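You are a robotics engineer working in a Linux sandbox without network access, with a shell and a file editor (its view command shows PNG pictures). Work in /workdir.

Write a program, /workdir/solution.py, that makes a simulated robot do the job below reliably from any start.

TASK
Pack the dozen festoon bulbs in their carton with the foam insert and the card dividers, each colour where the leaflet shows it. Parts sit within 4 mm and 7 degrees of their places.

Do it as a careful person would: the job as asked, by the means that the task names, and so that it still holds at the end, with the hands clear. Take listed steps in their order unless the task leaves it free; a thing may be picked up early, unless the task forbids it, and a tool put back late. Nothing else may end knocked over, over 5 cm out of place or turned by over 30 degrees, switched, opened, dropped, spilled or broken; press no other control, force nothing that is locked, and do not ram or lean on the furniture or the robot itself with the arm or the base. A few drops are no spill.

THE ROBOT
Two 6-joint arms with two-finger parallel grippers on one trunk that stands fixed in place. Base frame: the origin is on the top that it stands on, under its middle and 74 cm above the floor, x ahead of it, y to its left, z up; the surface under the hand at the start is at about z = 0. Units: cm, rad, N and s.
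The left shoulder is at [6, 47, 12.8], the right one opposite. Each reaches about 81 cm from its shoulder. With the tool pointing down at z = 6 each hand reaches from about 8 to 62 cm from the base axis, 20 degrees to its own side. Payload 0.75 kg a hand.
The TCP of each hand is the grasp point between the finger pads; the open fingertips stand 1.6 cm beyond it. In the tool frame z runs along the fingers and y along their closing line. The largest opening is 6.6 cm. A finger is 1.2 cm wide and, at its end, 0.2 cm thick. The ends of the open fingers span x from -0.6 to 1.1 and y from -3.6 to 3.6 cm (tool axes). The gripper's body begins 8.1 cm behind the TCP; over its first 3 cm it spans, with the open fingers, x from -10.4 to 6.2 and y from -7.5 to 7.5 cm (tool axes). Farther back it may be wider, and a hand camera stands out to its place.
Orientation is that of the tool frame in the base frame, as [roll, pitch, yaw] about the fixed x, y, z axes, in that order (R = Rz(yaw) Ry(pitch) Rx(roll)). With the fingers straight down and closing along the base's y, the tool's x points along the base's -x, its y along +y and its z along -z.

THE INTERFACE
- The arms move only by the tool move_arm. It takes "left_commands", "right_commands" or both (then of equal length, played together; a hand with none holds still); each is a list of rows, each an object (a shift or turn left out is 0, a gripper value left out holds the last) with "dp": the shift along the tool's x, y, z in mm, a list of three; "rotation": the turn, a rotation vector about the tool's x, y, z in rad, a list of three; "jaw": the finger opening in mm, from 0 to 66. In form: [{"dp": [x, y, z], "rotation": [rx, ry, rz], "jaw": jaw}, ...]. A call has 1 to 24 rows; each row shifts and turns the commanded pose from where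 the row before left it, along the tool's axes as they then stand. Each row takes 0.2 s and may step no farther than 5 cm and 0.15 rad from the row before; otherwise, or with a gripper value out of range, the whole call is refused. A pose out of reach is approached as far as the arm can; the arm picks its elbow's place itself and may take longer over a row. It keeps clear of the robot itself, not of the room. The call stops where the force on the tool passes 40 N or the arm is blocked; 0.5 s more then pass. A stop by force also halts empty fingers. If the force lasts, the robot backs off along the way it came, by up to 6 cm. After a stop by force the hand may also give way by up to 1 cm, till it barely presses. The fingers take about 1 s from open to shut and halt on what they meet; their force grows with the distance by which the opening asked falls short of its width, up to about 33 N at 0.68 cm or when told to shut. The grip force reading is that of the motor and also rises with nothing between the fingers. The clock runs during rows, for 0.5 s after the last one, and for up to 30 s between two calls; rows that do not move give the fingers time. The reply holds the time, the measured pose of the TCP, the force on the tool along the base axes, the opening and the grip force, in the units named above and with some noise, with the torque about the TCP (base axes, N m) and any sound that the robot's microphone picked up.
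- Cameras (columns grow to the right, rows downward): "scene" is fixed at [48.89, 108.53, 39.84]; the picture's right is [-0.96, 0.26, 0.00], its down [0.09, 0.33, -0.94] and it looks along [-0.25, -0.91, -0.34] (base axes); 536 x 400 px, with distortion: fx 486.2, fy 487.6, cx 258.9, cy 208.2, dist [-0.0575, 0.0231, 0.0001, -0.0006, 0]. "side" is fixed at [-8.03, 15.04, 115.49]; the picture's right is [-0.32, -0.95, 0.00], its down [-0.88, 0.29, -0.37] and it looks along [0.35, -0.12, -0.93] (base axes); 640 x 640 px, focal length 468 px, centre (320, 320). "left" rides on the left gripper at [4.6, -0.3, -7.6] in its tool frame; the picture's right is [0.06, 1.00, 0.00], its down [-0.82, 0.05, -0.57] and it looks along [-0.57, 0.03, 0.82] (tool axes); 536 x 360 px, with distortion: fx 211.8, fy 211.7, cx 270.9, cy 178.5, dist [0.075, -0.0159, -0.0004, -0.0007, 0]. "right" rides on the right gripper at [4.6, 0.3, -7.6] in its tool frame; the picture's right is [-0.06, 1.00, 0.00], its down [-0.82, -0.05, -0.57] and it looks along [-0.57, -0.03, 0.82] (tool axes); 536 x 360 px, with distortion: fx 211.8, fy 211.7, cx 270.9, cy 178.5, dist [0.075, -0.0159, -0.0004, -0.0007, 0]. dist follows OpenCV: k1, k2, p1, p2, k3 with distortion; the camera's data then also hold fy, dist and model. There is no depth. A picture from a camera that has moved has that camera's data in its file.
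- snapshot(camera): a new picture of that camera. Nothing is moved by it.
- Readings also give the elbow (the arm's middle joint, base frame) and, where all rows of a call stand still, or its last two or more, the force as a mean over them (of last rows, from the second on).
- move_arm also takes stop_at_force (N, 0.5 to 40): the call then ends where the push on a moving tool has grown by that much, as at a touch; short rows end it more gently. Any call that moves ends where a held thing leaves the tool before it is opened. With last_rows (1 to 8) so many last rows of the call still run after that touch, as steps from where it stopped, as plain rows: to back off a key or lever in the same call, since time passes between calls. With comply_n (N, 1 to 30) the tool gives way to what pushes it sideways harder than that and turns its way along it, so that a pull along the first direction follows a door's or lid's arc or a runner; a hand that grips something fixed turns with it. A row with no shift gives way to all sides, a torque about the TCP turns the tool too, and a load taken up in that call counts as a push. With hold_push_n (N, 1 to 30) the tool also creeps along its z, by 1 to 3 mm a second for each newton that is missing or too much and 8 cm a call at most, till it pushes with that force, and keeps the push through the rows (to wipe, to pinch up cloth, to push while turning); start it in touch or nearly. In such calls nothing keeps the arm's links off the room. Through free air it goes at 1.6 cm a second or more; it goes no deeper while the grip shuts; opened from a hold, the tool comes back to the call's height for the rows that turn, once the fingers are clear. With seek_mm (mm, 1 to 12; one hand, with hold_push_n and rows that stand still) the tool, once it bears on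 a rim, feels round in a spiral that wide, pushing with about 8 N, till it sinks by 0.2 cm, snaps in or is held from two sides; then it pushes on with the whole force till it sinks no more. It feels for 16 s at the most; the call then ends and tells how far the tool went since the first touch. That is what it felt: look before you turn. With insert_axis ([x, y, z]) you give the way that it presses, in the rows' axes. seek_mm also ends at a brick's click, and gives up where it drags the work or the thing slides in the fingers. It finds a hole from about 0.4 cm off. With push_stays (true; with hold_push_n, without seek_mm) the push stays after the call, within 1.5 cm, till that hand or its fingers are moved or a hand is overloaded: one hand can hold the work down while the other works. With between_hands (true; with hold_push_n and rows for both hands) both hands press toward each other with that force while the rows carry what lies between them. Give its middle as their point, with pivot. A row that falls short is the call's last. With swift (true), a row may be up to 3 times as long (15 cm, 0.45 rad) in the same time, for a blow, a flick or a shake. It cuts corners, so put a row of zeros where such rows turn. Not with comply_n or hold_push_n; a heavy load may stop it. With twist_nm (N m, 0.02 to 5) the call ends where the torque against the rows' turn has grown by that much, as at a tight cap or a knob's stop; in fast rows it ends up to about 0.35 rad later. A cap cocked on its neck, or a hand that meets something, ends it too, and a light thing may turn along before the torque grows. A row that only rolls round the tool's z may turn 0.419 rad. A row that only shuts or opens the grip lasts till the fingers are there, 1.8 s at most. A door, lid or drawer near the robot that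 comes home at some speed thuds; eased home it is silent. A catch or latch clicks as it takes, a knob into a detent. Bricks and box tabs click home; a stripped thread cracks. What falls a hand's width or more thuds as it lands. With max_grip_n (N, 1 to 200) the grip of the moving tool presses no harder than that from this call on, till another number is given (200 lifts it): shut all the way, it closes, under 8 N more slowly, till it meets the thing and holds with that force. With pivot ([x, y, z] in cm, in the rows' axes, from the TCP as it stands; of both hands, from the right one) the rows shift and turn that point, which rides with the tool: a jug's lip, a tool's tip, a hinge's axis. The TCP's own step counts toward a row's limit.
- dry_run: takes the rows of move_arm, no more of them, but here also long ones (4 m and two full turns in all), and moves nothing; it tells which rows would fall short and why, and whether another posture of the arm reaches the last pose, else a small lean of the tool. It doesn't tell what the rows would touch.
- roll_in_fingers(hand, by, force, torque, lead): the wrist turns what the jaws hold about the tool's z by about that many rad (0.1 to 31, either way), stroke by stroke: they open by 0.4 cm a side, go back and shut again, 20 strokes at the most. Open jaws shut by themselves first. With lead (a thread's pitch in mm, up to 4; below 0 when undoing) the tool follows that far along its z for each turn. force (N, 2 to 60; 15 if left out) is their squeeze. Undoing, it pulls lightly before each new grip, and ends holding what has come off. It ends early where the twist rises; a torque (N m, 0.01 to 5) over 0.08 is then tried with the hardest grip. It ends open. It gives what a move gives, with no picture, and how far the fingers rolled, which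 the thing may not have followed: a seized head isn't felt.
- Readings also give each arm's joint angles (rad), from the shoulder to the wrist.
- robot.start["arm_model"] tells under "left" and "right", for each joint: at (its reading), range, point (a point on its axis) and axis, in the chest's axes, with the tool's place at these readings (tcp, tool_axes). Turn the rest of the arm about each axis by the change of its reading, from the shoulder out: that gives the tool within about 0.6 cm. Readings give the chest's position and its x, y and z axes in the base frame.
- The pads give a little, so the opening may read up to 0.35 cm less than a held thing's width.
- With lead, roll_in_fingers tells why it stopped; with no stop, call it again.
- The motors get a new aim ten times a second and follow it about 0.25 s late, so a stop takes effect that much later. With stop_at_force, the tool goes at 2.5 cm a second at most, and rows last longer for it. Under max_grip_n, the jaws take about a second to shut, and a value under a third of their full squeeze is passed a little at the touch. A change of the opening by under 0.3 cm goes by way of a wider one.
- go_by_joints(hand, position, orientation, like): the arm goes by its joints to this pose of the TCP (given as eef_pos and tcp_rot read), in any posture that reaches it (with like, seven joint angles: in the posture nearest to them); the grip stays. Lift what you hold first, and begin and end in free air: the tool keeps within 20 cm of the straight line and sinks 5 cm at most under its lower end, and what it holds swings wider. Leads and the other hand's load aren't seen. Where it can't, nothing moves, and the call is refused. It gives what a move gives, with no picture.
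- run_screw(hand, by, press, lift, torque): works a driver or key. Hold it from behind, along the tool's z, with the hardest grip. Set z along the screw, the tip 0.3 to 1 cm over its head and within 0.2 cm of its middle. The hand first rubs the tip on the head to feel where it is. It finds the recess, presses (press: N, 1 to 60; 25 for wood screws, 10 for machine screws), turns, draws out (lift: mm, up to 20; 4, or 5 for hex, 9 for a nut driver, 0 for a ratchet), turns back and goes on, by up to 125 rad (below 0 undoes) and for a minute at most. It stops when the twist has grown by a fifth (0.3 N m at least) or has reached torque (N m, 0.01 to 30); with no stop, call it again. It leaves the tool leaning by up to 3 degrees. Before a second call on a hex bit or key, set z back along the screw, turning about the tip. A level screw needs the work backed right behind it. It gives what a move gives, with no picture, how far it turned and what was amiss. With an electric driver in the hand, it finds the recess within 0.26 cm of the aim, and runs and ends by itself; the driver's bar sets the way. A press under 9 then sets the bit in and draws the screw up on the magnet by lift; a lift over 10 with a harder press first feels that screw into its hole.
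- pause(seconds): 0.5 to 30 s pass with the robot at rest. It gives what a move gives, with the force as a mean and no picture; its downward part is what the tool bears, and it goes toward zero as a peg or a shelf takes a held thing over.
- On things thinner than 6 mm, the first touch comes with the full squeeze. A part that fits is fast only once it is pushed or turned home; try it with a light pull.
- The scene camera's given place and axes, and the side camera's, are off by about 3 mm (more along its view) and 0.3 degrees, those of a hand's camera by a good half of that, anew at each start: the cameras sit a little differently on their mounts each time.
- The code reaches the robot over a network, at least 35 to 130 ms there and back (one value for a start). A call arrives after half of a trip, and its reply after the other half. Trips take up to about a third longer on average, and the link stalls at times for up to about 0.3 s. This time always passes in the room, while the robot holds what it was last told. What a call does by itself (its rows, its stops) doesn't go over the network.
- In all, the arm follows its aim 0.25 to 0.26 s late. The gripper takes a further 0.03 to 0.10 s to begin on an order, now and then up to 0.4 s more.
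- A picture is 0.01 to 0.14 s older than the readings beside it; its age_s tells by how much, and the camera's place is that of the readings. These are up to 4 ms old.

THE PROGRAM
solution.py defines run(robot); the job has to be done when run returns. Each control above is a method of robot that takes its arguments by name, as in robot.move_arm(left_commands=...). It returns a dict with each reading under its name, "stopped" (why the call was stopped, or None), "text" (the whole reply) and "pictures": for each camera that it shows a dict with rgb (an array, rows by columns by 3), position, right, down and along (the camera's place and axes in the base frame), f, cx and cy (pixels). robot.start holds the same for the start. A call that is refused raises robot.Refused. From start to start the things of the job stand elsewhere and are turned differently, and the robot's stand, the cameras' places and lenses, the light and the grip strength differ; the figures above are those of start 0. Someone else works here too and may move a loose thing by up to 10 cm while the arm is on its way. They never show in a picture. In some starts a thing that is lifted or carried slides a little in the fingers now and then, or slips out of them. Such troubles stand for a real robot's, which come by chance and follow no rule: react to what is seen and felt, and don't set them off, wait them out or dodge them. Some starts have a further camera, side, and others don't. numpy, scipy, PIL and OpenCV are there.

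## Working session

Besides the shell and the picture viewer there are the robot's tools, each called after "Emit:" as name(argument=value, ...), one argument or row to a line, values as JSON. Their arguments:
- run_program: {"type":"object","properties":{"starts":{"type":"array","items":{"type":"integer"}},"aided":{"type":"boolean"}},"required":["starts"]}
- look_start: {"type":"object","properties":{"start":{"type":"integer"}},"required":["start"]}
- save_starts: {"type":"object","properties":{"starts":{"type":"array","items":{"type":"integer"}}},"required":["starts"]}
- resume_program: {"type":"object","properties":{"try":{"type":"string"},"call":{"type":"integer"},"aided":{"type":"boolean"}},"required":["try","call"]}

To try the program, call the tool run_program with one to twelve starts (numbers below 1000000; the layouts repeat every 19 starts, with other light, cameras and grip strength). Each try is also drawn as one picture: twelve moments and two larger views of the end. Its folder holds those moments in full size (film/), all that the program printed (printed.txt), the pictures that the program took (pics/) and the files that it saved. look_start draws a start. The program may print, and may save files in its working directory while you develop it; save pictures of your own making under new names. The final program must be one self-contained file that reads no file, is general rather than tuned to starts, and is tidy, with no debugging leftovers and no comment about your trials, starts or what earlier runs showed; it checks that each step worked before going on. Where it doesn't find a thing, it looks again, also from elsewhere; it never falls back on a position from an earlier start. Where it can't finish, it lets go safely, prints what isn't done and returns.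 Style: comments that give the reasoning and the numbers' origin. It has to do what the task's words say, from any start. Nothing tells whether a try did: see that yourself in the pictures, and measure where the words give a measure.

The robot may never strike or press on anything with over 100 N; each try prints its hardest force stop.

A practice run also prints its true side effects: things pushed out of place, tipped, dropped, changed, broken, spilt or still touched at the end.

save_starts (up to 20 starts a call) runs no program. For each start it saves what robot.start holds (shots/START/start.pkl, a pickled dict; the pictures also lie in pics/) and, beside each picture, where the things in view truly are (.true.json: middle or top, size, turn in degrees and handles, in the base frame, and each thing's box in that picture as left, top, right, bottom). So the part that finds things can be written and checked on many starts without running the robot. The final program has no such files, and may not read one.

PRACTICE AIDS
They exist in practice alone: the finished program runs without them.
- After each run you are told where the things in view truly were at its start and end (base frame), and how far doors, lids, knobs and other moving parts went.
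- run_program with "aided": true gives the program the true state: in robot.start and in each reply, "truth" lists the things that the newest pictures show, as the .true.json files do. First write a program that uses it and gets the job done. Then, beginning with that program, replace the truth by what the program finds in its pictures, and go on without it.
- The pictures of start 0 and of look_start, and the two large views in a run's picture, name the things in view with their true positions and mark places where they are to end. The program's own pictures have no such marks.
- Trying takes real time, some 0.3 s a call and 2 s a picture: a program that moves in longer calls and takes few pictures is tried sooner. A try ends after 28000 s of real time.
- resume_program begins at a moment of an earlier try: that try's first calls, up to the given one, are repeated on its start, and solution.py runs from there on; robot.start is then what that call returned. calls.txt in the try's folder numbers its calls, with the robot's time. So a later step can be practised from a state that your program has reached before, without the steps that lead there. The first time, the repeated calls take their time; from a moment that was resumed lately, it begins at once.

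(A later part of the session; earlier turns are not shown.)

```bash
cd /workdir; cat src/00_head.py src/10_geometry.py src/20_edges.py src/25_globes.py
```

```text
"""Pack twelve festoon bulbs: foam insert, long dividers, short dividers, then the bulbs."""

import contextlib
import functools
import itertools
from collections import Counter

import cv2
import numpy as np
from scipy.sparse.csgraph import dijkstra
from scipy.spatial.distance import cdist
from scipy.spatial.transform import Rotation


# ---------------------------------------------------------------------------
# Geometry. Poses are 4 x 4 matrices; lengths are in cm, angles in rad.
# ---------------------------------------------------------------------------

X, Y, Z = np.eye(3)
inv, norm = np.linalg.inv, np.linalg.norm


def rot(vector):
    return cv2.Rodrigues(np.asarray(vector, float))[0]


def frame(position=(0, 0, 0), axes=np.eye(3)):
    pose = np.eye(4)
    pose[:3, :3], pose[:3, 3] = axes, position
    return pose


def small_move(six):
    """The pose made by a shift and a rotation vector."""
    return frame(six[:3], rot(six[3:]))


def six_of(pose):
    return np.r_[pose[:3, 3], Rotation.from_matrix(pose[:3, :3]).as_rotvec()]


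def apply(pose, points):
    return np.asarray(points, float) @ pose[:3, :3].T + pose[:3, 3]


def raised(pose, height):
    return frame(Z * height) @ pose


def unit(vectors):
    return vectors / np.maximum(norm(vectors, axis=-1, keepdims=True), 1e-9)


def wrap(angle):
    return (angle + np.pi) % (2 * np.pi) - np.pi


def angle_between(a, b):
    return float(np.arccos(np.clip(unit(a) @ unit(b), -1, 1)))


def turn_onto(a, b):
    """The smallest rotation that lays direction a on direction b."""
    return rot(unit(np.cross(a, b)) * angle_between(a, b))


# ---------------------------------------------------------------------------
# Edge models and how they are laid on a picture
# ---------------------------------------------------------------------------

# How an edge looks from its inner side: coloured glass, brown card, brighter than what
# lies beyond it (foam, paper, the tray round its holes), darker (the fingers), or either (metal).
COLOURS = ("red", "yellow", "green", "blue")
CARD, BRIGHT, DARK, METAL = 4, 5, 6, 7


class Shape:
    """Points along a thing's edges, and the boxes and balls with which it hides others."""

    def __init__(self):
        # A row: point, normals of the two faces that meet there, look, length it stands for.
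        self.edges = np.zeros((0, 11))
        self.boxes, self.balls = [], []
        self.feet = []  # the points that go in first
        self.thickness = 0  # between the pads

    def seen_from(self, eye):
        """A round thing's edges depend on where it is seen from."""
        return self

    def as_cover(self):
        cover = Shape()
        cover.boxes, cover.balls = self.boxes, self.balls
        return cover

    def add(self, points, face, other, look, length):
        rows = np.zeros((len(points), 11))
        rows[:, :3], rows[:, 3:6], rows[:, 6:9] = points, face, other
        rows[:, 9], rows[:, 10] = look, length
        self.edges = np.vstack([self.edges, rows])

    def line(self, a, b, face, other, look):
        a, b = np.array(a, float), np.array(b, float)
        count = int(norm(b - a) / 0.2) + 1
        steps = (np.arange(count)[:, None] + 0.5) / count
        self.add(a + steps * (b - a), face, other, look, norm(b - a) / count)

    def rectangle(self, low, high, z, look, hole=False):
        for axis in (0, 1):
            for side, sign in ((low, -1), (high, 1)):
                a, b = np.array([*low[:2], z], float), np.array([*high[:2], z], float)
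                a[axis] = b[axis] = side[axis]
                self.line(a, b, Z, np.eye(3)[axis] * (-sign if hole else sign), look)

    def hole(self, centre, radius):
        turn = np.arange(40) * np.pi / 20
        out = np.c_[np.cos(turn), np.sin(turn), 0 * turn]
        self.add(centre + radius * out, Z, -out, BRIGHT, np.pi / 20 * radius)

    def box(self, low, high):
        # Shrunk a little, so that a box does not hide its own near edges.
        self.boxes.append((np.array(low) + 0.03, np.array(high) - 0.03))

    def skin(self):
        """Centres and radii of balls that stand for it while it is carried."""
        return np.vstack([np.c_[self.edges[::6, :3], 0 * self.edges[::6, 0]], *(np.r_[ball] for ball in self.balls)])

    def distance(self, points):
        """From each point (in this shape's frame) to the nearest box or ball; below 0 inside."""
        nearest = np.full(len(points), 99.0)
        for low, high in self.boxes:
            out = np.maximum(low - points, points - high)
            nearest = np.minimum(nearest, norm(np.maximum(out, 0), axis=1) + np.minimum(out.max(1), 0))
        if self.balls:
            centres, radii = zip(*self.balls)
            nearest = np.minimum(nearest, (cdist(points, centres) - radii).min(1))
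        return nearest

    def hides(self, eye, points):
        """Which of the points (all in this shape's frame) it hides from the eye."""
        rays = points - eye + 1e-9
        hidden = np.zeros(len(points), bool)
        if self.boxes:
            ways = (np.array(self.boxes)[:, :, None] - eye) / rays
            enter, leave = ways.min(1).max(2), ways.max(1).min(2)
            hidden |= ((enter < leave) & (enter < 1) & (leave > 0)).any(0)
        if self.balls:
            centres, radii = (np.array(part) for part in zip(*self.balls))
            share = np.clip(rays @ (centres - eye).T / (rays * rays).sum(1, keepdims=True), 0, 1)
            hidden |= (norm(eye + share[..., None] * rays[:, None] - centres, axis=2) < radii).any(1)
        return hidden


class View:
    """A picture with its lens."""

    def __init__(self, picture, cast=1):
        self.rgb = cv2.GaussianBlur(np.float32(picture["rgb"] / cast), (0, 0), 0.6)
        self.slopes = [cv2.Sobel(self.rgb, cv2.CV_32F, 1 - k, k) / 8 for k in (0, 1)]
        self.focal = np.array([picture["f"], picture.get("fy", picture["f"])])
        self.centre = np.array([picture["cx"], picture["cy"]]) - 0.5  # to pixel indices
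        self.dist = np.array(picture.get("dist", np.zeros(5)), float)
        axes = np.array([picture[k] for k in ("right", "down", "along")], float).T
        self.told = frame(picture["position"], Rotation.from_matrix(axes).as_matrix())
        self.camera = None
        self.free = np.ones(self.rgb.shape[:2], np.uint8)  # 0 where the own fingers are
        height, width = self.free.shape
        corners = self.rays(np.array([[0, 0], [width, 0], [0, height], [width, height]]))
        self.widest = 1.1 * (1 / corners[:, 2] ** 2 - 1).max()

    def project(self, points):
        """Pixels of points given in the camera's frame."""
        depth = np.maximum(points[..., 2], 0.05)
        x, y = points[..., 0] / depth, points[..., 1] / depth
        k1, k2, p1, p2, k3 = self.dist
        r2 = x * x + y * y
        near = np.minimum(r2, self.widest)  # the polynomial folds back outside the picture
        gain, skew = 1 + near * (k1 + near * (k2 + near * k3)), near / np.maximum(r2, 1e-9)
        u = x * gain + skew * (2 * p1 * x * y + p2 * (r2 + 2 * x * x))
        v = y * gain + skew * (p1 * (r2 + 2 * y * y) + 2 * p2 * x * y)
        return np.stack([u, v], -1) * self.focal + self.centre

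    def rays(self, pixels):
        flat = ((np.asarray(pixels, float) - self.centre) / self.focal).reshape(-1, 1, 2)
        flat = cv2.undistortPoints(flat, np.eye(3), self.dist).reshape(-1, 2)
        return unit(np.c_[flat, np.ones(len(flat))])

    def inside(self, pixels, margin=3):
        size = np.array(self.free.shape[::-1])
        return ((pixels > margin) & (pixels < size - 1 - margin)).all(-1)

    def shows(self, pixels):
        return self.inside(pixels) & (sample(self.free, pixels) > 0)


def sample(image, pixels):
    """The image at these pixels, which may come in an array of any shape."""
    flat = np.clip(pixels, -9, 9999).astype(np.float32).reshape(-1, 2)
    padded = np.zeros((len(flat) // 1024 + 1, 1024, 2), np.float32)  # remap limits the width
    padded.reshape(-1, 2)[:len(flat)] = flat
    values = cv2.remap(image, padded, None, cv2.INTER_LINEAR, borderMode=cv2.BORDER_REPLICATE)
    return values.reshape(-1, *image.shape[2:])[:len(flat)].reshape(*pixels.shape[:-1], *image.shape[2:])


def ramp(value, zero, one):
    return np.clip((value - zero) / (one - zero), 0, 1)


def colour_cast(rgb):
    """A camera's cast, from the brightest of its greys: paper, foam or table."""
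    pixels = rgb.reshape(-1, 3).astype(float)
    greys = pixels[(np.ptp(pixels, axis=1) <= 0.25 * pixels.max(1)) & (pixels.max(1) < 250)]
    white = greys[greys.min(1) >= np.percentile(greys.min(1), 92)].mean(0)
    return np.clip(white / white.mean(), 0.88, 1.12)


def cardness(rgb):
    """0 to 1: how much a colour is that of the card, whose red : green : blue is about 1 : 0.75 : 0.45."""
    red = rgb[..., 0] + 4
    green, blue = (rgb[..., 1] + 4) / red, (rgb[..., 2] + 4) / red
    return ramp(blue, 0.8, 0.68) * ramp(blue, 0.15, 0.25) * ramp(green, 0.45, 0.55) * ramp(green, 1.0, 0.92)


def glassness(rgb):
    """0 to 1 for each of the four COLOURS. Yellow has narrow bounds since the card's hue comes up
    to 39 degrees, and blue needs more saturation than the 0.3 of the walls."""
    hsv = cv2.cvtColor(np.float32(rgb).reshape(-1, 1, 3) + 4, cv2.COLOR_RGB2HSV).reshape(rgb.shape)
    off = abs((hsv[..., :1] - [2, 52, 132, 222] + 180) % 360 - 180)
    return (ramp(off / [18, 11.5, 35, 16], 1, 0.75) * ramp(hsv[..., 1:2] - [0.3, 0.45, 0.25, 0.33], 0, 0.12)
            * ramp(hsv[..., 2:], 12, 20))


def visible_edges(view, shapes, poses, index, spacing):
    """The edge points of one shape that the camera sees, some `spacing` pixels apart.

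    Gives the points (shape's frame), their pixels, the outward normals in the picture, their
    look, and whether each lies on an outline. `poses` are in the camera's frame.
    """
    edges, pose = shapes[index].edges, poses[index]
    points = apply(pose, edges[:, :3])
    face, other = edges[:, 3:6] @ pose[:3, :3].T, edges[:, 6:9] @ pose[:3, :3].T
    look = edges[:, 9]
    face_on, other_on = (face * unit(points)).sum(1) < -0.03, (other * unit(points)).sum(1) < -0.03
    pixels = view.project(points)
    along = (view.project(points + 0.01 * np.cross(face, other)) - pixels) / 0.01
    outward = view.project(points + 0.01 * np.where(face_on[:, None], other, face)) - pixels
    normals = unit(along[:, ::-1] * [1, -1])
    normals *= np.sign((normals * outward).sum(1))[:, None]
    keep = (face_on | (other_on & (look == CARD))) & (points[:, 2] > 1) & view.inside(pixels)
    keep &= view.shows(pixels) | (look == DARK)
    run = np.cumsum(np.where(keep, norm(along, axis=1) * edges[:, 10], 0)) // spacing
    keep = np.flatnonzero(keep & (np.diff(run, prepend=0) > 0))
    for shape, place in zip(shapes, poses):
        back = inv(place)
        keep = keep[~shape.hides(back[:3, 3], apply(back, points[keep]))]
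    return edges[keep, :3], pixels[keep], normals[keep], look[keep], (face_on != other_on)[keep]


def edge_candidates(view, pixels, normals, look, outline, reach):
    """Steps in colour across each expected edge: their offsets, and how well each suits its look."""
    offsets = np.arange(-reach - 2, reach + 3)
    line = pixels[:, None] + offsets[:, None] * normals[:, None]
    across = normals[:, None, ::-1] * [1, -1]
    rgb, gx, gy = (sum(sample(image, line + k * across) for k in (-1.5, 0, 1.5)) / 3
                   for image in (view.rgb, *view.slopes))
    nx, ny = normals[:, 0, None, None], normals[:, 1, None, None]
    slope = gx * nx + gy * ny
    size, askew = norm(slope, axis=2), norm(gx * ny - gy * nx, axis=2)[:, 2:-2]
    before, step, after = size[:, 1:-3], size[:, 2:-2], size[:, 3:-1]
    peak = (step > before) & (step >= after) & view.inside(line[:, 2:-2], 2)
    peak &= view.shows(line[:, 2:-2]) | (look == DARK)[:, None]
    where = offsets[2:-2] + 0.5 * (after - before) / np.maximum(2 * step - before - after, 1e-6) * peak
    inner, outer, falls = rgb[:, :-4], rgb[:, 4:], slope[:, 2:-2].sum(2) < 0
    contrast = step / (rgb[:, 2:-2].mean(2) + 25)
    card_in, card_out = cardness(inner), cardness(outer)
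    # Card against card shows mainly by its cut edge, which mostly catches more light than the sides.
    on_card = card_in * np.maximum(outline[:, None] * (1 - card_out), card_out * np.where(falls, 0.7, 0.4))
    on_glass = ((glassness(inner) - glassness(outer)).clip(0) * (look[:, None, None] == range(4))).sum(2)
    on_grey = (1 - 0.7 * card_in) * np.where((look == METAL)[:, None], 0.6, falls == (look == BRIGHT)[:, None])
    suits = np.where((look == CARD)[:, None], on_card * ramp(contrast, 0.012, 0.05),
                     np.where((look < CARD)[:, None], on_glass, on_grey) * ramp(contrast, 0.02, 0.12))
    suits = suits * peak * ramp(askew / (step + 1e-6), 0.7, 0.3)
    best = np.argsort(-suits, axis=1)[:, :2 + reach // 8]
    return np.take_along_axis(where, best, 1), np.take_along_axis(suits, best, 1)


def settle(slopes, where, suits, starts, widths):
    """Expectation-maximisation of edge offsets = slopes @ z, with z ~ N(0, 1) beforehand.

    Many starts are followed at once while the width within which a step counts as the edge
    shrinks; the worse half is dropped at each width. Gives the best z, its information matrix
    and how well each edge point was met.
    """
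    z, size = starts, slopes.shape[1]
    outer = (slopes[:, :, None] * slopes[:, None, :]).reshape(len(slopes), -1)
    for width in widths:
        for _ in range(3):
            miss = where - (z @ slopes.T)[:, :, None]
            weight = suits * np.exp(-0.5 * (miss / width) ** 2)
            met = weight.max(2)
            weight /= weight.sum(2, keepdims=True) + 0.15  # 0.15: the edge may be hidden
            # Neighbouring points err alike, so each counts for a half.
            weight *= 0.5 / width ** 2
            info = (weight.sum(2) @ outer).reshape(-1, size, size) + np.eye(size)
            z = np.linalg.solve(info, ((weight * where).sum(2) @ slopes)[..., None])[..., 0]
        order = np.argsort((z * z).sum(1) - np.log(met + 0.15).sum(1))
        z = z[order[:max(len(z) // 2, 1)]]
    return z[0], info[order[0]], met[order[0]]


def align(sights, poses_at, mean, cov):
    """Correct a Gaussian estimate so that shapes' edges lie on those of some pictures.

    A sight is a view with its list of shapes; poses_at(state) gives, sight by sight, each shape's
    pose in the camera's frame. Returns the new mean and covariance and, for each sight and shape,
    how many of its edge points were met and how many were in view.
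    """
    poses = poses_at(mean)
    tally = np.zeros((*poses.shape[:2], 2))
    used = [(v, k) for v, (view, shapes) in enumerate(sights) for k, shape in enumerate(shapes)
            if len(shape.edges) and len(visible_edges(view, shapes, poses[v], k, 5)[0])]
    if not used:
        return mean, cov, tally
    # Only the few directions of the state that move these shapes are searched.
    spread, axes = np.linalg.eigh(cov)
    root = axes[:, spread > 1e-12] * np.sqrt(spread[spread > 1e-12])
    moves = inv(poses) @ np.array([poses_at(mean + 1e-3 * column) for column in root.T])
    effect = np.concatenate([moves[:, v, k, (0, 1, 2, 2, 0, 1), (3, 3, 3, 1, 2, 0)].T for v, k in used]) * 1e3
    _, sizes, ways = np.linalg.svd(effect, full_matrices=False)
    basis = root @ ways[sizes > 1e-4].T
    z, info = np.zeros(basis.shape[1]), np.eye(basis.shape[1])
    for stage in range(3):
        state = mean + basis @ z
        poses = poses_at(state)
        nudged = np.array([poses_at(state + 1e-3 * column) for column in basis.T])
        edges = [visible_edges(*sights[v], poses[v], k, 5 if stage else 8) for v, k in used]
        slopes = []
        for (v, k), (points, pixels, normals, *_) in zip(used, edges):
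            moved = sights[v][0].project(points @ nudged[:, v, k, :3, :3].transpose(0, 2, 1) + nudged[:, v, k, None, :3, 3])
            slopes.append(((moved - pixels) * normals).sum(2).T * 1e3)
        owner = np.concatenate([[n] * len(part) for n, part in enumerate(slopes)])
        if len(owner) < 8:
            return mean, cov, tally
        if stage == 0:
            doubt = max(np.percentile(norm(part, axis=1), 80) for part in slopes if len(part))  # in pixels
            reach = int(np.clip(3 * doubt + 3, 6, 48))
            starts = np.random.default_rng(0).normal(size=(int(np.clip(25 * doubt, 32, 300)), len(z)))
            starts[0] = 0
            widths = np.geomspace(np.clip(doubt / 2, 1.5, 6), 1.2, 5)
        else:
            reach, starts, widths = 6, z[None], (2, 1.3, 0.9) if stage == 1 else (0.9, 0.7)
        found = [edge_candidates(sights[v][0], *part[1:], reach) for (v, _), part in zip(used, edges) if len(part[0])]
        where, suits = (np.concatenate(part) for part in zip(*found))
        slopes = np.concatenate(slopes)
        z, info, met = settle(slopes, where + (slopes @ z)[:, None], suits, starts, widths)
    for n, place in enumerate(used):
        tally[place] = (met[owner == n] > 0.12).sum(), (owner == n).sum()
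    return mean + basis @ z, cov - basis @ (np.eye(len(z)) - inv(info)) @ basis.T, tally


def find_globes(view):
    """Round patches of the bulbs' colours: the colour, the ray to the middle and the angle to the rim."""
    glass, rng, found = glassness(view.rgb), np.random.default_rng(0), []
    turn = np.arange(60) * 2.4  # a sunflower's seeds sample a disc evenly
    disc = np.sqrt(np.arange(60) / 70)[:, None] * np.c_[np.cos(turn), np.sin(turn)]
    for colour in range(len(COLOURS)):
        # Blur carries a hue out over a dark ground: the rim is where the colour has half its strength.
        strength = np.ptp(view.rgb, axis=2) * (glass[..., colour] > 0.5)
        mask = np.uint8(strength > 0.45 * cv2.dilate(strength, np.ones((5, 5))))
        mask = cv2.morphologyEx(mask, cv2.MORPH_OPEN, np.ones((3, 3), np.uint8))
        outlines = cv2.findContours(mask, cv2.RETR_EXTERNAL, cv2.CHAIN_APPROX_NONE)[0]
        cv2.drawContours(mask, outlines, -1, 1, cv2.FILLED)  # over the white glints
        for outline in outlines:
            rays = view.rays(outline[:, 0])[view.shows(outline[:, 0])]
            while len(rays) > 25:
                # The rays that graze a ball form a cone, which any three of them define.
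                a, b, c = rays[rng.integers(len(rays), size=(3, 400))]
                axes = unit(np.cross(b - a, c - a))
                axes *= np.sign((axes * a).sum(1))[:, None]
                angles = np.arccos((axes * a).sum(1).clip(0.7, 0.9995))
                off = np.arccos((axes @ rays.T).clip(-1, 1)) - angles[:, None]
                on_rim = abs(off) < 0.003 + 0.006 * angles[:, None]
                first = unit(np.cross(axes, a))
                across = np.stack([first, np.cross(axes, first)], 1)
                inside = view.project(axes[:, None] + np.tan(angles)[:, None, None] * (disc @ across))
                filled = sample(mask, inside).mean(1)
                best = np.argmax(on_rim.sum(1) * filled * (filled > 0.55))
                around = across[best] @ rays[on_rim[best]].T
                if filled[best] <= 0.55 or len(set(np.arctan2(*around) // (np.pi / 12))) < 11:  # of 24 sectors
                    break
                axis = np.linalg.lstsq(rays[on_rim[best]], np.ones(on_rim[best].sum()), rcond=None)[0]
                found.append((colour, unit(axis), np.arccos(min(1 / norm(axis), 0.9999)) + 0.0015))  # to the pixels' rim
                rays = rays[off[best] > 0.012]
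    return found
```

```bash
cd /workdir; cat src/30_parts.py src/40_arm.py
```

```text
# ---------------------------------------------------------------------------
# The parts, measured from calibrated pictures
# ---------------------------------------------------------------------------

PITCH = 6.1  # from cell to cell
FOAM = np.array([12.1, 9.05, 2.5])  # half length, half width, height
HOLE_RADIUS, GROOVE_DEPTH = 1.43, 1.0
LONG, SHORT = np.array([12.1, 0.15, 5.4]), np.array([9.05, 0.15, 4.4])  # as FOAM
GLOBE, STEM = 2.25, 5.55  # the globe's radius, and the way from its centre to the cap's tip
LYING = np.radians(79)  # the tilt of a bulb that rests on its globe and its cap

# The bench's frame: origin on the table under the carton's middle, x away from the robot.
CARTON_OUT, CARTON_IN = np.array([9.58, 12.63, 0]), np.array([9.24, 12.29, 0])
FLOOR, RIM = 0.4, 8.6
RACK_Y, RACK_FLOOR = 18.0 + 3.6 * np.arange(5), 0.8
TRAY_HOLES = [np.array([x, y, 0.4]) for x in (-8.7, -1.9, 4.9, 11.7) for y in (-22.8, -30.0, -37.2)]
TRAY_TOP = 2.85
WALL_AHEAD, WALL_RIGHT = 38.5, -61.5
LEAFLET = np.array([29.7, 21.0, 0])  # height and half width of an A3 sheet; it leans back by 30 degrees
CHART, CHART_PITCH = np.array([4.45, -13.4, 0]), 2.17  # the dots of its panel "from above"

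# The hand, in the tool's frame.
PAD_X, TIP_Z = 0.27, 1.6  # the middle of a finger's end


def carton_shape():
    shape = Shape()
    shape.rectangle(-CARTON_OUT, CARTON_OUT, RIM, CARD)
    shape.rectangle(-CARTON_IN, CARTON_IN, RIM, CARD, hole=True)
    for a, b in itertools.product((-1, 1), repeat=2):
        corner = CARTON_OUT * [a, b, 0]
        shape.line(corner + 2.5 * Z, corner + RIM * Z, a * X, b * Y, CARD)  # a nest hides its foot
    for wall in (X, Y):
        inner = CARTON_IN * wall - CARTON_OUT * (1 - wall)
        shape.box(inner, CARTON_OUT + RIM * Z)
        shape.box(-CARTON_OUT, RIM * Z - inner)
    return shape


def tray_shape():
    shape = Shape()
    for hole in TRAY_HOLES:
        shape.hole(np.r_[hole[:2], TRAY_TOP], 1.37)
    shape.box([-12.1, -40.8, 0], [15.1, -19.2, TRAY_TOP])
    return shape


def furniture_shape():
    """Table, walls and the dividers' rack."""
    shape = Shape()
    shape.box([-50, -100, -9], [99, 150, 0])
    shape.box([WALL_AHEAD, -100, 0], [99, 150, 200])
    shape.box([-50, -100, 0], [99, WALL_RIGHT, 55])
    shape.box([-7.5, 16.5, 0], [7.5, 34, 2.6])
    return shape


def robot_base_shape(shoulders):
    """The arms' feet, and the mast that leans back from the base frame's origin."""
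    shape = Shape()
    for shoulder in shoulders:
        foot = shoulder * [1, 1, 0]
        shape.box(foot - [10.2, 10.2, 0], foot + [10.2, 10.2, 0.4])
        shape.box(foot - [19, 5, 0], foot + [0, 5, 7])
        shape.balls += [(foot + 3 * Z, 7.0), (foot + 7 * Z, 7.0), (shoulder, 5.5)]
    shape.balls += [(3 * Z, 5.8), (8 * Z, 4.5)] + [(np.array([-0.25, 0, 1]) * z, 3.5) for z in range(12, 60, 4)]
    return shape


def leaflet_shape():
    """Origin: the middle of its lower edge; x up the page, z out of it."""
    shape = Shape()
    shape.rectangle(-LEAFLET * Y, LEAFLET, 0, BRIGHT)
    for back in (3, 8, 13):  # the wedge that it lies on
        shape.box(-LEAFLET * Y - back * Z, LEAFLET - 1.7 * (back - 3) * X)
    return shape


def foam_shape():
    shape = Shape()
    shape.rectangle(-FOAM, FOAM, FOAM[2], BRIGHT)
    for a, b in itertools.product((-1.5, -0.5, 0.5, 1.5), (-1, 0, 1)):
        shape.hole(np.array([a * PITCH, b * PITCH, FOAM[2]]), HOLE_RADIUS)
    shape.box(FOAM * [-1, -1, 0], FOAM)
    shape.feet = FOAM * list(itertools.product((-1, 1), (-1, 1), [0]))
    shape.thickness = PITCH - 2 * HOLE_RADIUS  # it is held by two neighbouring holes
    return shape


def card_shape(size):
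    """Origin: the middle of the lower edge. Long cards have slots above, short ones below."""
    shape = Shape()
    slots = np.array([-1, 0, 1] if size is LONG else [-0.5, 0.5]) * PITCH
    for a, b in itertools.product((-1, 1), repeat=2):
        shape.line(size * [a, b, 0], size * [a, b, 1], a * X, b * Y, CARD)
    for b in (-1, 1):
        shape.line(size * [-1, b, 1], size * [1, b, 1], Z, b * Y, CARD)
        shape.line(size * [-1, b, 0], size * [1, b, 0], b * Y, -Z, CARD)
    x, z = shape.edges[:, 0], shape.edges[:, 2]
    mouth = (abs(x[:, None] - slots).min(1) < 0.8) & np.isclose(z, size[2] if size is LONG else 0)
    shape.edges = shape.edges[~mouth]
    shape.box(size * [-1, -1, 0], size)
    shape.feet, shape.thickness = size * [X, -X], 2 * size[1]
    return shape


class BulbShape(Shape):
    """Origin: the globe's centre, with the cap towards -z."""

    # Distances from the globe's centre, and the radii there.
    NECK = np.array([[1.2, 1.6, 2.0, 2.5, 3.1, 4.9], [1.9, 1.66, 1.47, 1.37, 1.33, 1.3]])
    GLASS_ENDS = 3.1

    def __init__(self, colour):
        super().__init__()
        self.colour, self.feet, self.thickness = colour, [-STEM * Z], 2 * GLOBE
        self.balls = [(0 * Z, GLOBE - 0.03), (-2.6 * Z, 1.26), (-4.3 * Z, 1.26)]

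    def seen_from(self, eye):
        shape = self.as_cover()
        turn = np.arange(120) * np.pi / 60
        ring, share = np.c_[np.cos(turn), np.sin(turn), 0 * turn], min(GLOBE / norm(eye), 0.9)
        normals = ring @ turn_onto(Z, eye).T * np.sqrt(1 - share ** 2) + unit(eye) * share
        rays = unit(GLOBE * normals - eye)
        # Where the neck lies behind the globe's rim there is no edge to see.
        clear = np.min([norm(np.cross(-way * Z - eye, rays), axis=1) - radius
                        for way, radius in self.NECK.T[2:5]], axis=0) > 0.15
        shape.add(GLOBE * normals[clear], -rays[clear], normals[clear], self.colour, 0.12)
        shape.add(1.33 * ring - self.GLASS_ENDS * Z, ring, -Z, self.colour, 0.07)
        way = np.arange(1.5, 4.8, 0.12)
        radius = np.interp(way, *self.NECK)
        slope = -np.gradient(radius, way)
        cosine = (radius + slope * (eye[2] + way)) / max(norm(eye[:2]), 1e-6)
        way, radius, slope, cosine = np.array([way, radius, slope, cosine])[:, abs(cosine) < 0.9]
        for side in (-1, 1):
            turn = np.arctan2(eye[1], eye[0]) + side * np.arccos(cosine)
            out = np.c_[np.cos(turn), np.sin(turn)]
            points = np.c_[out * radius[:, None], -way]
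            look = np.where(way < self.GLASS_ENDS, self.colour, METAL)
            shape.add(points, unit(eye - points), unit(np.c_[out, -slope]), look, 0.12)
        return shape


class FingerShape(Shape):
    """An arm's fingers as its own camera sees them."""

    def __init__(self, arm):
        super().__init__()
        self.arm = arm

    def corners(self, side):
        """The root of the pad's far edge, three corners of the end, and the ridge on the back."""
        corners = [[-1.70, 0.415, -2.5], [-0.23, 0.01, TIP_Z], [0.76, 0.01, TIP_Z],
                   [0.76, 0.21, TIP_Z], [1.405, 1.53, -1.5]]
        return (corners + Y * self.arm.opening / 2) * [1, side, 1]

    def seen_from(self, eye):
        shape = Shape()
        for side in (-1, 1):
            root, far, near, back, ridge = self.corners(side)
            for a, b, outward in ((far, root, -side * Y), (far, near, -side * Y), (back, ridge, Z)):
                other = unit(np.cross(b - a, eye - a))
                face = unit(np.cross(other, b - a))
                shape.line(a + 0.06 * (b - a), b - 0.06 * (b - a), face, other * np.sign(other @ outward), DARK)
        return shape

    def as_cover(self):
        """To other cameras it is the whole arm that hides things."""
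        cover, balls = Shape(), self.arm.balls(self.arm.joints)
        balls = balls[balls[:, 3] > 0]
        cover.balls = list(zip(apply(inv(self.arm.pose()), balls[:, :3]), balls[:, 3]))
        return cover

    def blot_out(self, view, pose):
        """Mark where the fingers, and the rail behind them, cover the picture."""
        for side in (-1, 1):
            root, far, near, back, ridge = view.project(apply(pose, self.corners(side)))
            outline = [far + 9 * (root - far), far, near, back, ridge, ridge + [side * 600, 0], ridge + [side * 600, 900]]
            cv2.fillPoly(view.free, [np.int32(outline)], 0)
        view.free = cv2.erode(view.free, np.ones((11, 11), np.uint8))


@functools.lru_cache(None)
def hand_balls(opening):
    """Centres and radii of balls that fill the hand. The finger ends, which have to go between
    the dividers, are traced along their four ridges by balls without size."""
    balls = [[-8.7, 0, -11.6, 3.1], [-5, 0, -12, 2], [5.2, 0, -8.6, 1.3]]  # both camera housings
    balls += [[0, 0, z, 3.7] for z in (-13, -16.5, -20)]
    for side in (-1, 1):
        half = opening / 2
        balls += [[0, side * y, -9.3, 2.6] for y in (1.8, 5.3)]  # the rail
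        balls += [[x, side * (half + 1.4), z, 1.4] for x, z in ((-1.3, -3.8), (1.8, -3.8), (-0.7, -6.2), (1.1, -6.2))]
        balls += [[PAD_X, side * (half + 0.9), -1.7, 0.7]]
        for back, way in itertools.product(np.arange(0, 4.3, 0.25), (-1, 1)):
            balls.append([PAD_X + way * (0.5 + 0.38 * back), side * (half + 0.1 * back), TIP_Z - back, 0])
            balls.append([PAD_X + way * (0.5 + 0.25 * back), side * (half + 0.21 + 0.43 * back), TIP_Z - back, 0])
    return np.array(balls)


# ---------------------------------------------------------------------------
# What is believed about where everything is
# ---------------------------------------------------------------------------


class Trouble(Exception):
    """A step did not work."""


class Belief:
    """One Gaussian over the errors of all things, cameras and arms, so that every picture
    also calibrates the arm that took it."""

    def __init__(self):
        self.mean, self.cov = np.zeros(0), np.zeros((0, 0))

    def add(self, sigmas):
        slot = slice(len(self.mean), len(self.mean) + len(sigmas))
        self.mean, self.cov = np.pad(self.mean, (0, len(sigmas))), np.pad(self.cov, (0, len(sigmas)))
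        self.forget(slot, sigmas)
        return slot

    def forget(self, slot, sigmas, keep=0.0):
        """Let these errors fade towards new ones of the given size."""
        self.mean[slot] *= keep
        self.cov[slot] *= keep
        self.cov[:, slot] *= keep
        self.cov[slot, slot] += np.diag(np.square(sigmas)) * (1 - keep ** 2)

    def doubt(self, slot, sigmas):
        self.cov[slot, slot] += np.diag(np.square(sigmas))

    def learn(self, miss_at, sigma):
        """Take in that miss_at(state) is zero, give or take sigma."""
        miss = miss_at(self.mean)
        slopes = np.array([miss_at(self.mean + step) - miss for step in 1e-5 * np.eye(len(self.mean))]).T / 1e-5
        gain = self.cov @ slopes.T @ inv(slopes @ self.cov @ slopes.T + np.eye(len(miss)) * sigma ** 2)
        self.mean, self.cov = self.mean - gain @ miss, self.cov - gain @ slopes @ self.cov


class Thing:
    """Something whose pose hangs on that of a parent (a thing, an arm, or None for the room)."""

    def __init__(self, belief, name, shape=None, parent=None, base=np.eye(4), sigmas=(0,) * 6):
        self.belief, self.name, self.shape, self.parent, self.base = belief, name, shape, parent, base
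        self.slot, self.known = belief.add(sigmas), (None, None)

    def pose(self, state=None):
        state = self.belief.mean if state is None else state
        key = state[self.slot].tobytes()
        if key != self.known[0]:
            self.known = key, small_move(state[self.slot])
        own = self.base @ self.known[1]
        return own if self.parent is None else self.parent.pose(state) @ own

    def put(self, parent, pose, sigmas):
        """From now on it is at this pose, as surely as sigmas say, and goes with the parent."""
        self.parent, self.base = parent, pose if parent is None else inv(parent.pose()) @ pose
        self.belief.forget(self.slot, sigmas)


# ---------------------------------------------------------------------------
# An arm
# ---------------------------------------------------------------------------


STILL = {"dp": [0, 0, 0]}


def tool_axes(heading, lean=0.0):
    """Fingers down and leant towards the heading, which is also where the hand's camera looks."""
    return rot(Z * heading) @ rot(Y * (np.pi - lean))


class Arm:
    # How far each joint stays behind its aim for friction, from moves in both directions.
    FRICTION = np.array([0.0015, 0.007, 0.007, 0.002, 0.003, 0.003])
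    # How closely a joint that is moved comes to where it should.
    SCATTER = np.array([0.0012, 0.003, 0.003, 0.002, 0.0025, 0.003])
    # What the calibration leaves unexplained; it changes over about a radian of joint travel.
    REST = np.array([0.06, 0.06, 0.06, 0.0025, 0.0025, 0.0025])

    def __init__(self, robot, name, belief):
        self.robot, self.name, self.belief = robot, name, belief
        model = robot.start["arm_model"][name]
        points = np.array(model["point"]) + robot.start["chest position"]
        self.shoulder = points[1]
        self.upper, self.fore = norm(points[3] - points[1]), norm(points[5] - points[3])
        self.hand = norm(np.array(model["tcp"]) - model["point"][5])
        self.crook = np.arctan2(6, 30)  # the upper arm is 30 cm long, with the elbow 6 cm to its side
        self.limits = np.delete(model["range"], 2, axis=0)
        # Errors of the readings: the foot's pose, the joints' zeros, their sag under gravity, the rest.
        self.slot = belief.add(np.r_[[1.0] * 3, [0.01] * 3, 0.015, 0.025, 0.025, [0.04] * 3, [0.008] * 4])
        self.rest = belief.add(self.REST)
        self.known = (None, None)
        self.held = self.other = None
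        self.read(robot.start)
        self.restart()
        self.home = self.inverse(frame(self.shoulder * [1, 0.85, 0] + [30, 0, 23], tool_axes(0)))
        self.mount = inv(self.forward(self.joints)[0]) @ View(robot.start["pictures"][name]).told
        self.camera = Thing(belief, name, None, self, self.mount, [0.13, 0.13, 0.22] + [0.003] * 3)
        self.fingers = Thing(belief, "fingers", FingerShape(self), self)
        # The fingertips lie only some millimetres from where they are read, however the joints err.
        for azimuth, reach in ((0, 30), (0.5, 45), (1, 30)):
            heading = -np.sign(self.shoulder[1]) * azimuth
            read = frame(self.shoulder + rot(Z * heading) @ X * reach, tool_axes(heading))
            joints = self.inverse(read)
            belief.learn(lambda state: self.pose(state, joints)[:3, 3] - read[:3, 3], 0.9)

    # Kinematics. The six joints count in the same sense for both arms.

    def forward(self, joints):
        """The tool's pose as it is read, with the elbow, the wrist and the wrist's first two axes."""
        swing = rot(Z * joints[0])
        elbow = self.shoulder + swing @ rot(Y * (joints[1] + self.crook)) @ Z * self.upper
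        fore = swing @ rot(Y * (joints[1] + joints[2])) @ rot(Z * joints[3])
        wrist = elbow + fore[:, 2] * self.fore
        axes = fore @ rot(Y * joints[4]) @ rot(Z * joints[5])
        return frame(wrist + axes[:, 2] * self.hand, axes), elbow, wrist, fore

    def inverse(self, read):
        """The joints for a pose as it is read; out of reach they are those of the stretched arm."""
        wrist = read[:3, 3] - read[:3, 2] * self.hand - self.shoulder
        span = np.clip(norm(wrist), 1, self.upper + self.fore - 1e-6)
        azimuth = np.arctan2(wrist[1], wrist[0])
        slope = angle_between(wrist, Z) - np.arccos((self.upper ** 2 + span ** 2 - self.fore ** 2) / (2 * self.upper * span))
        bend = np.arccos((span ** 2 - self.upper ** 2 - self.fore ** 2) / (2 * self.upper * self.fore))
        rest = (rot(Z * azimuth) @ rot(Y * (slope + bend))).T @ read[:3, :3]
        return np.array([azimuth, slope - self.crook, bend + self.crook, np.arctan2(rest[1, 2], rest[0, 2]),
                         np.arccos(np.clip(rest[2, 2], -1, 1)), np.arctan2(rest[2, 1], -rest[2, 0])])

    def pose(self, state=None, joints=None):
        """Where the tool truly is."""
        state = self.belief.mean if state is None else state
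        joints = self.joints if joints is None else joints
        errors, rest = state[self.slot], state[self.rest]
        key = errors.tobytes() + rest.tobytes() + joints.tobytes()
        if key != self.known[0]:
            read, elbow, wrist, fore = self.forward(joints)
            outward, pull = rot(Z * joints[0])[:, 0], np.array([-read[1, 2], read[0, 2], 0])
            load = [(wrist - self.shoulder) @ outward / 40, (wrist - elbow) @ outward / 30,
                    pull @ fore[:, 2], pull @ fore[:, 1]]
            bent = joints + errors[6:12]
            bent[1:5] += errors[12:] * load
            self.known = key, small_move(errors[:6]) @ self.forward(bent)[0] @ small_move(rest)
        return self.known[1]

    def solve(self, pose):
        """The joints that truly bring the tool to this pose."""
        joints = self.inverse(pose)
        for _ in range(3):
            joints = self.inverse(pose @ inv(self.pose(None, joints)) @ self.forward(joints)[0])
        return joints

    def allows(self, joints, margin=1.0):
        """Inside the limits, and far enough from a straight elbow or wrist to be steered finely.
        Plans keep the whole margin, so that corrections can use part of it."""
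        room = np.r_[joints - self.limits[:, 0], self.limits[:, 1] - joints, 1.7 - abs(joints[3])].min()
        return bool(min(room / 0.12, (joints[2] - self.crook) / 0.36, joints[4] / 0.3) > margin)

    def leant(self, pose):
        """The pose, leant about the TCP towards the shoulder as far as it takes to be in reach."""
        axis = unit(np.cross(pose[:3, 3] - self.shoulder, Z))
        poses = (frame(pose[:3, 3], rot(axis * lean) @ pose[:3, :3]) for lean in np.arange(0, 0.8, 0.03))
        return next((pose for pose in poses if self.allows(self.solve(pose), 0.8)), pose)

    def balls(self, joints, opening=None):
        """Centres and radii of balls that fill the upper arm (the first five), forearm and hand."""
        _, elbow, wrist, _ = self.forward(joints)
        along = rot(Z * joints[0]) @ rot(Y * joints[1]) @ Z
        links = [self.shoulder + along * way for way in (14, 18, 22, 26, 30)] + list(np.linspace(elbow, wrist, 8))
        hand = hand_balls(round(self.opening if opening is None else opening, 1))
        return np.r_[np.c_[links, np.full(len(links), 2.8)], np.c_[apply(self.pose(None, joints), hand[:, :3]), hand[:, 3]]]

    # Moving

    def read(self, reply):
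        axes = Rotation.from_euler("xyz", reply[self.name + "_tcp_rot"]).as_matrix()
        self.joints = self.inverse(frame(reply[self.name + "_eef_pos"], axes))
        self.opening = reply[self.name + "_gripper_width"]
        self.force = np.array(reply[self.name + "_ft_force"])

    def restart(self):
        """At the start and after a stop, the commanded pose is the measured one."""
        self.aim, self.bias = self.joints.copy(), np.zeros((2, 6))

    def send(self, rows, **options):
        for first in range(0, len(rows), 24):
            before = self.joints
            reply = self.robot.move_arm(**{self.name + "_commands": rows[first:first + 24]}, **options)
            self.read(reply)
            self.other.read(reply)
            self.belief.forget(self.rest, self.REST, np.exp(-norm(self.joints - before)))
            if reply["stopped"]:
                self.restart()
                raise Trouble(f"the {self.name} arm was stopped: {reply['stopped']}")

    def lag(self, joints, way):
        """How far the joints stay behind their aims as they turn one way (1) or the other (-1).
        A joint that is to stand (0) is aimed halfway, where friction holds it best."""
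        lags = self.bias + [-self.FRICTION, self.FRICTION]
        stretch = max(norm((self.forward(joints)[2] - self.shoulder)[:2]) - 20, 0)
        lags[:, 1] += -0.00085 * stretch, 0.01 - 0.00022 * stretch  # the shoulder's grow with its load
        return lags.mean(0) + way * (lags[1] - lags[0]) / 2

    def follow(self, path, free=True):
        """Go through these joint positions, each aimed beyond by what friction holds back.

        In free air, what is missed at the end is remembered and added to later aims.
        """
        rows, before, way = [], self.joints, np.zeros(6)
        for joints in path:
            turning = abs(joints - before) > 0.4 * self.SCATTER
            way = np.where(turning, np.sign(joints - before), way)
            before = np.where(turning, joints, before)
            aim = joints + self.lag(joints, way)
            step = six_of(inv(self.forward(self.aim)[0]) @ self.forward(aim)[0])
            count = int(max(norm(step[:3]) / 4.8, norm(step[3:]) / 0.145)) + 1  # a row's limits
            poses = [small_move(step * share) for share in np.linspace(0, 1, count + 1)]
            for part in (six_of(inv(a) @ b) for a, b in zip(poses, poses[1:])):
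                rows.append({"dp": (10 * part[:3]).tolist(), "rotation": part[3:].tolist()})
            self.aim = aim
        self.send(rows + [STILL] * (len(rows) > 2))
        if free:
            # What holds for one way holds for the other too, except at the shoulder and the elbow.
            carries = np.where(way == [[-1], [1]], 1, [1, 0, 0.3, 1, 1, 1])
            self.bias = np.clip(self.bias + 0.45 * carries * (path[-1] - self.joints), -0.03, 0.03)

    def paced(self, joints_at, pace):
        """Samples of a way, joints_at(0 to 1), that start and end gently and step at most `pace` cm
        and 0.1 rad, which leaves room for the friction's share under a row's limit."""
        count = 1
        while True:
            share = np.arange(count + 1) / count
            path = [joints_at(t) for t in share - 0.1 * np.sin(2 * np.pi * share)]
            poses = [self.forward(joints)[0] for joints in path]
            steps = np.array([six_of(inv(a) @ b) for a, b in zip(poses, poses[1:])])
            over = max(norm(steps[:, :3], axis=1).max() / pace, norm(steps[:, 3:], axis=1).max() / 0.1)
            if over <= 1:
                return path[1:]
            count = int(count * over) + 1

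    def swing(self, joints):
        """Go there by the joints."""
        start = self.joints
        self.follow(self.paced(lambda t: start + t * (joints - start), 2.5 if self.held else 3.3))

    def slide(self, pose, pace=1.5, free=True):
        """Go there in a straight line."""
        start = self.pose()
        change = six_of(inv(start) @ pose)
        if not self.allows(self.solve(pose), 0.3):
            raise Trouble(f"the {self.name} arm does not reach far enough")
        self.follow(self.paced(lambda t: self.solve(start @ small_move(t * change)), pace), free)

    def miss(self, pose, points):
        """How far these points of the tool's frame are from where they would be at the pose."""
        return apply(pose, points) - apply(self.pose(), points)

    def nudge(self, pose, points):
        """Make up a small miss of these points with those joints that do more good than harm."""
        def misses(joints):
            now = self.pose(None, joints)
            shifts = (apply(pose, points) - apply(now, points)) * [1, 1, 0.4] / np.sqrt(len(points))
            return np.r_[shifts.ravel(), 4 * six_of(inv(now) @ pose)[3:]]

        miss = misses(self.joints)
        slopes = np.array([miss - misses(self.joints + step) for step in 1e-4 * np.eye(6)]).T / 1e-4
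        plans = []
        for used in list(itertools.product((0, 1), repeat=6))[1:]:
            change = np.linalg.lstsq(slopes * used, miss, rcond=None)[0]
            plans.append((norm(miss - slopes @ change) ** 2 + norm(slopes * used * self.SCATTER) ** 2, change))
        self.follow([self.joints + min(plans, key=lambda plan: plan[0])[1]])

    def steer(self, pose, points, tolerance, tries=6):
        """Go there, and correct until the points are within the tolerance (2.5 times that in height)."""
        for _ in range(tries):
            miss = self.miss(pose, points)
            if norm(miss * [1, 1, 0.4], axis=1).max() < tolerance:
                break
            if norm(miss, axis=1).max() > 1.2 or norm(six_of(inv(pose) @ self.pose())[3:]) > 0.05:
                self.slide(pose)
            else:
                self.nudge(pose, points)

    def jaws(self, opening, force=200):
        self.send([{"jaw": 10 * opening}, STILL, STILL], max_grip_n=force)
```

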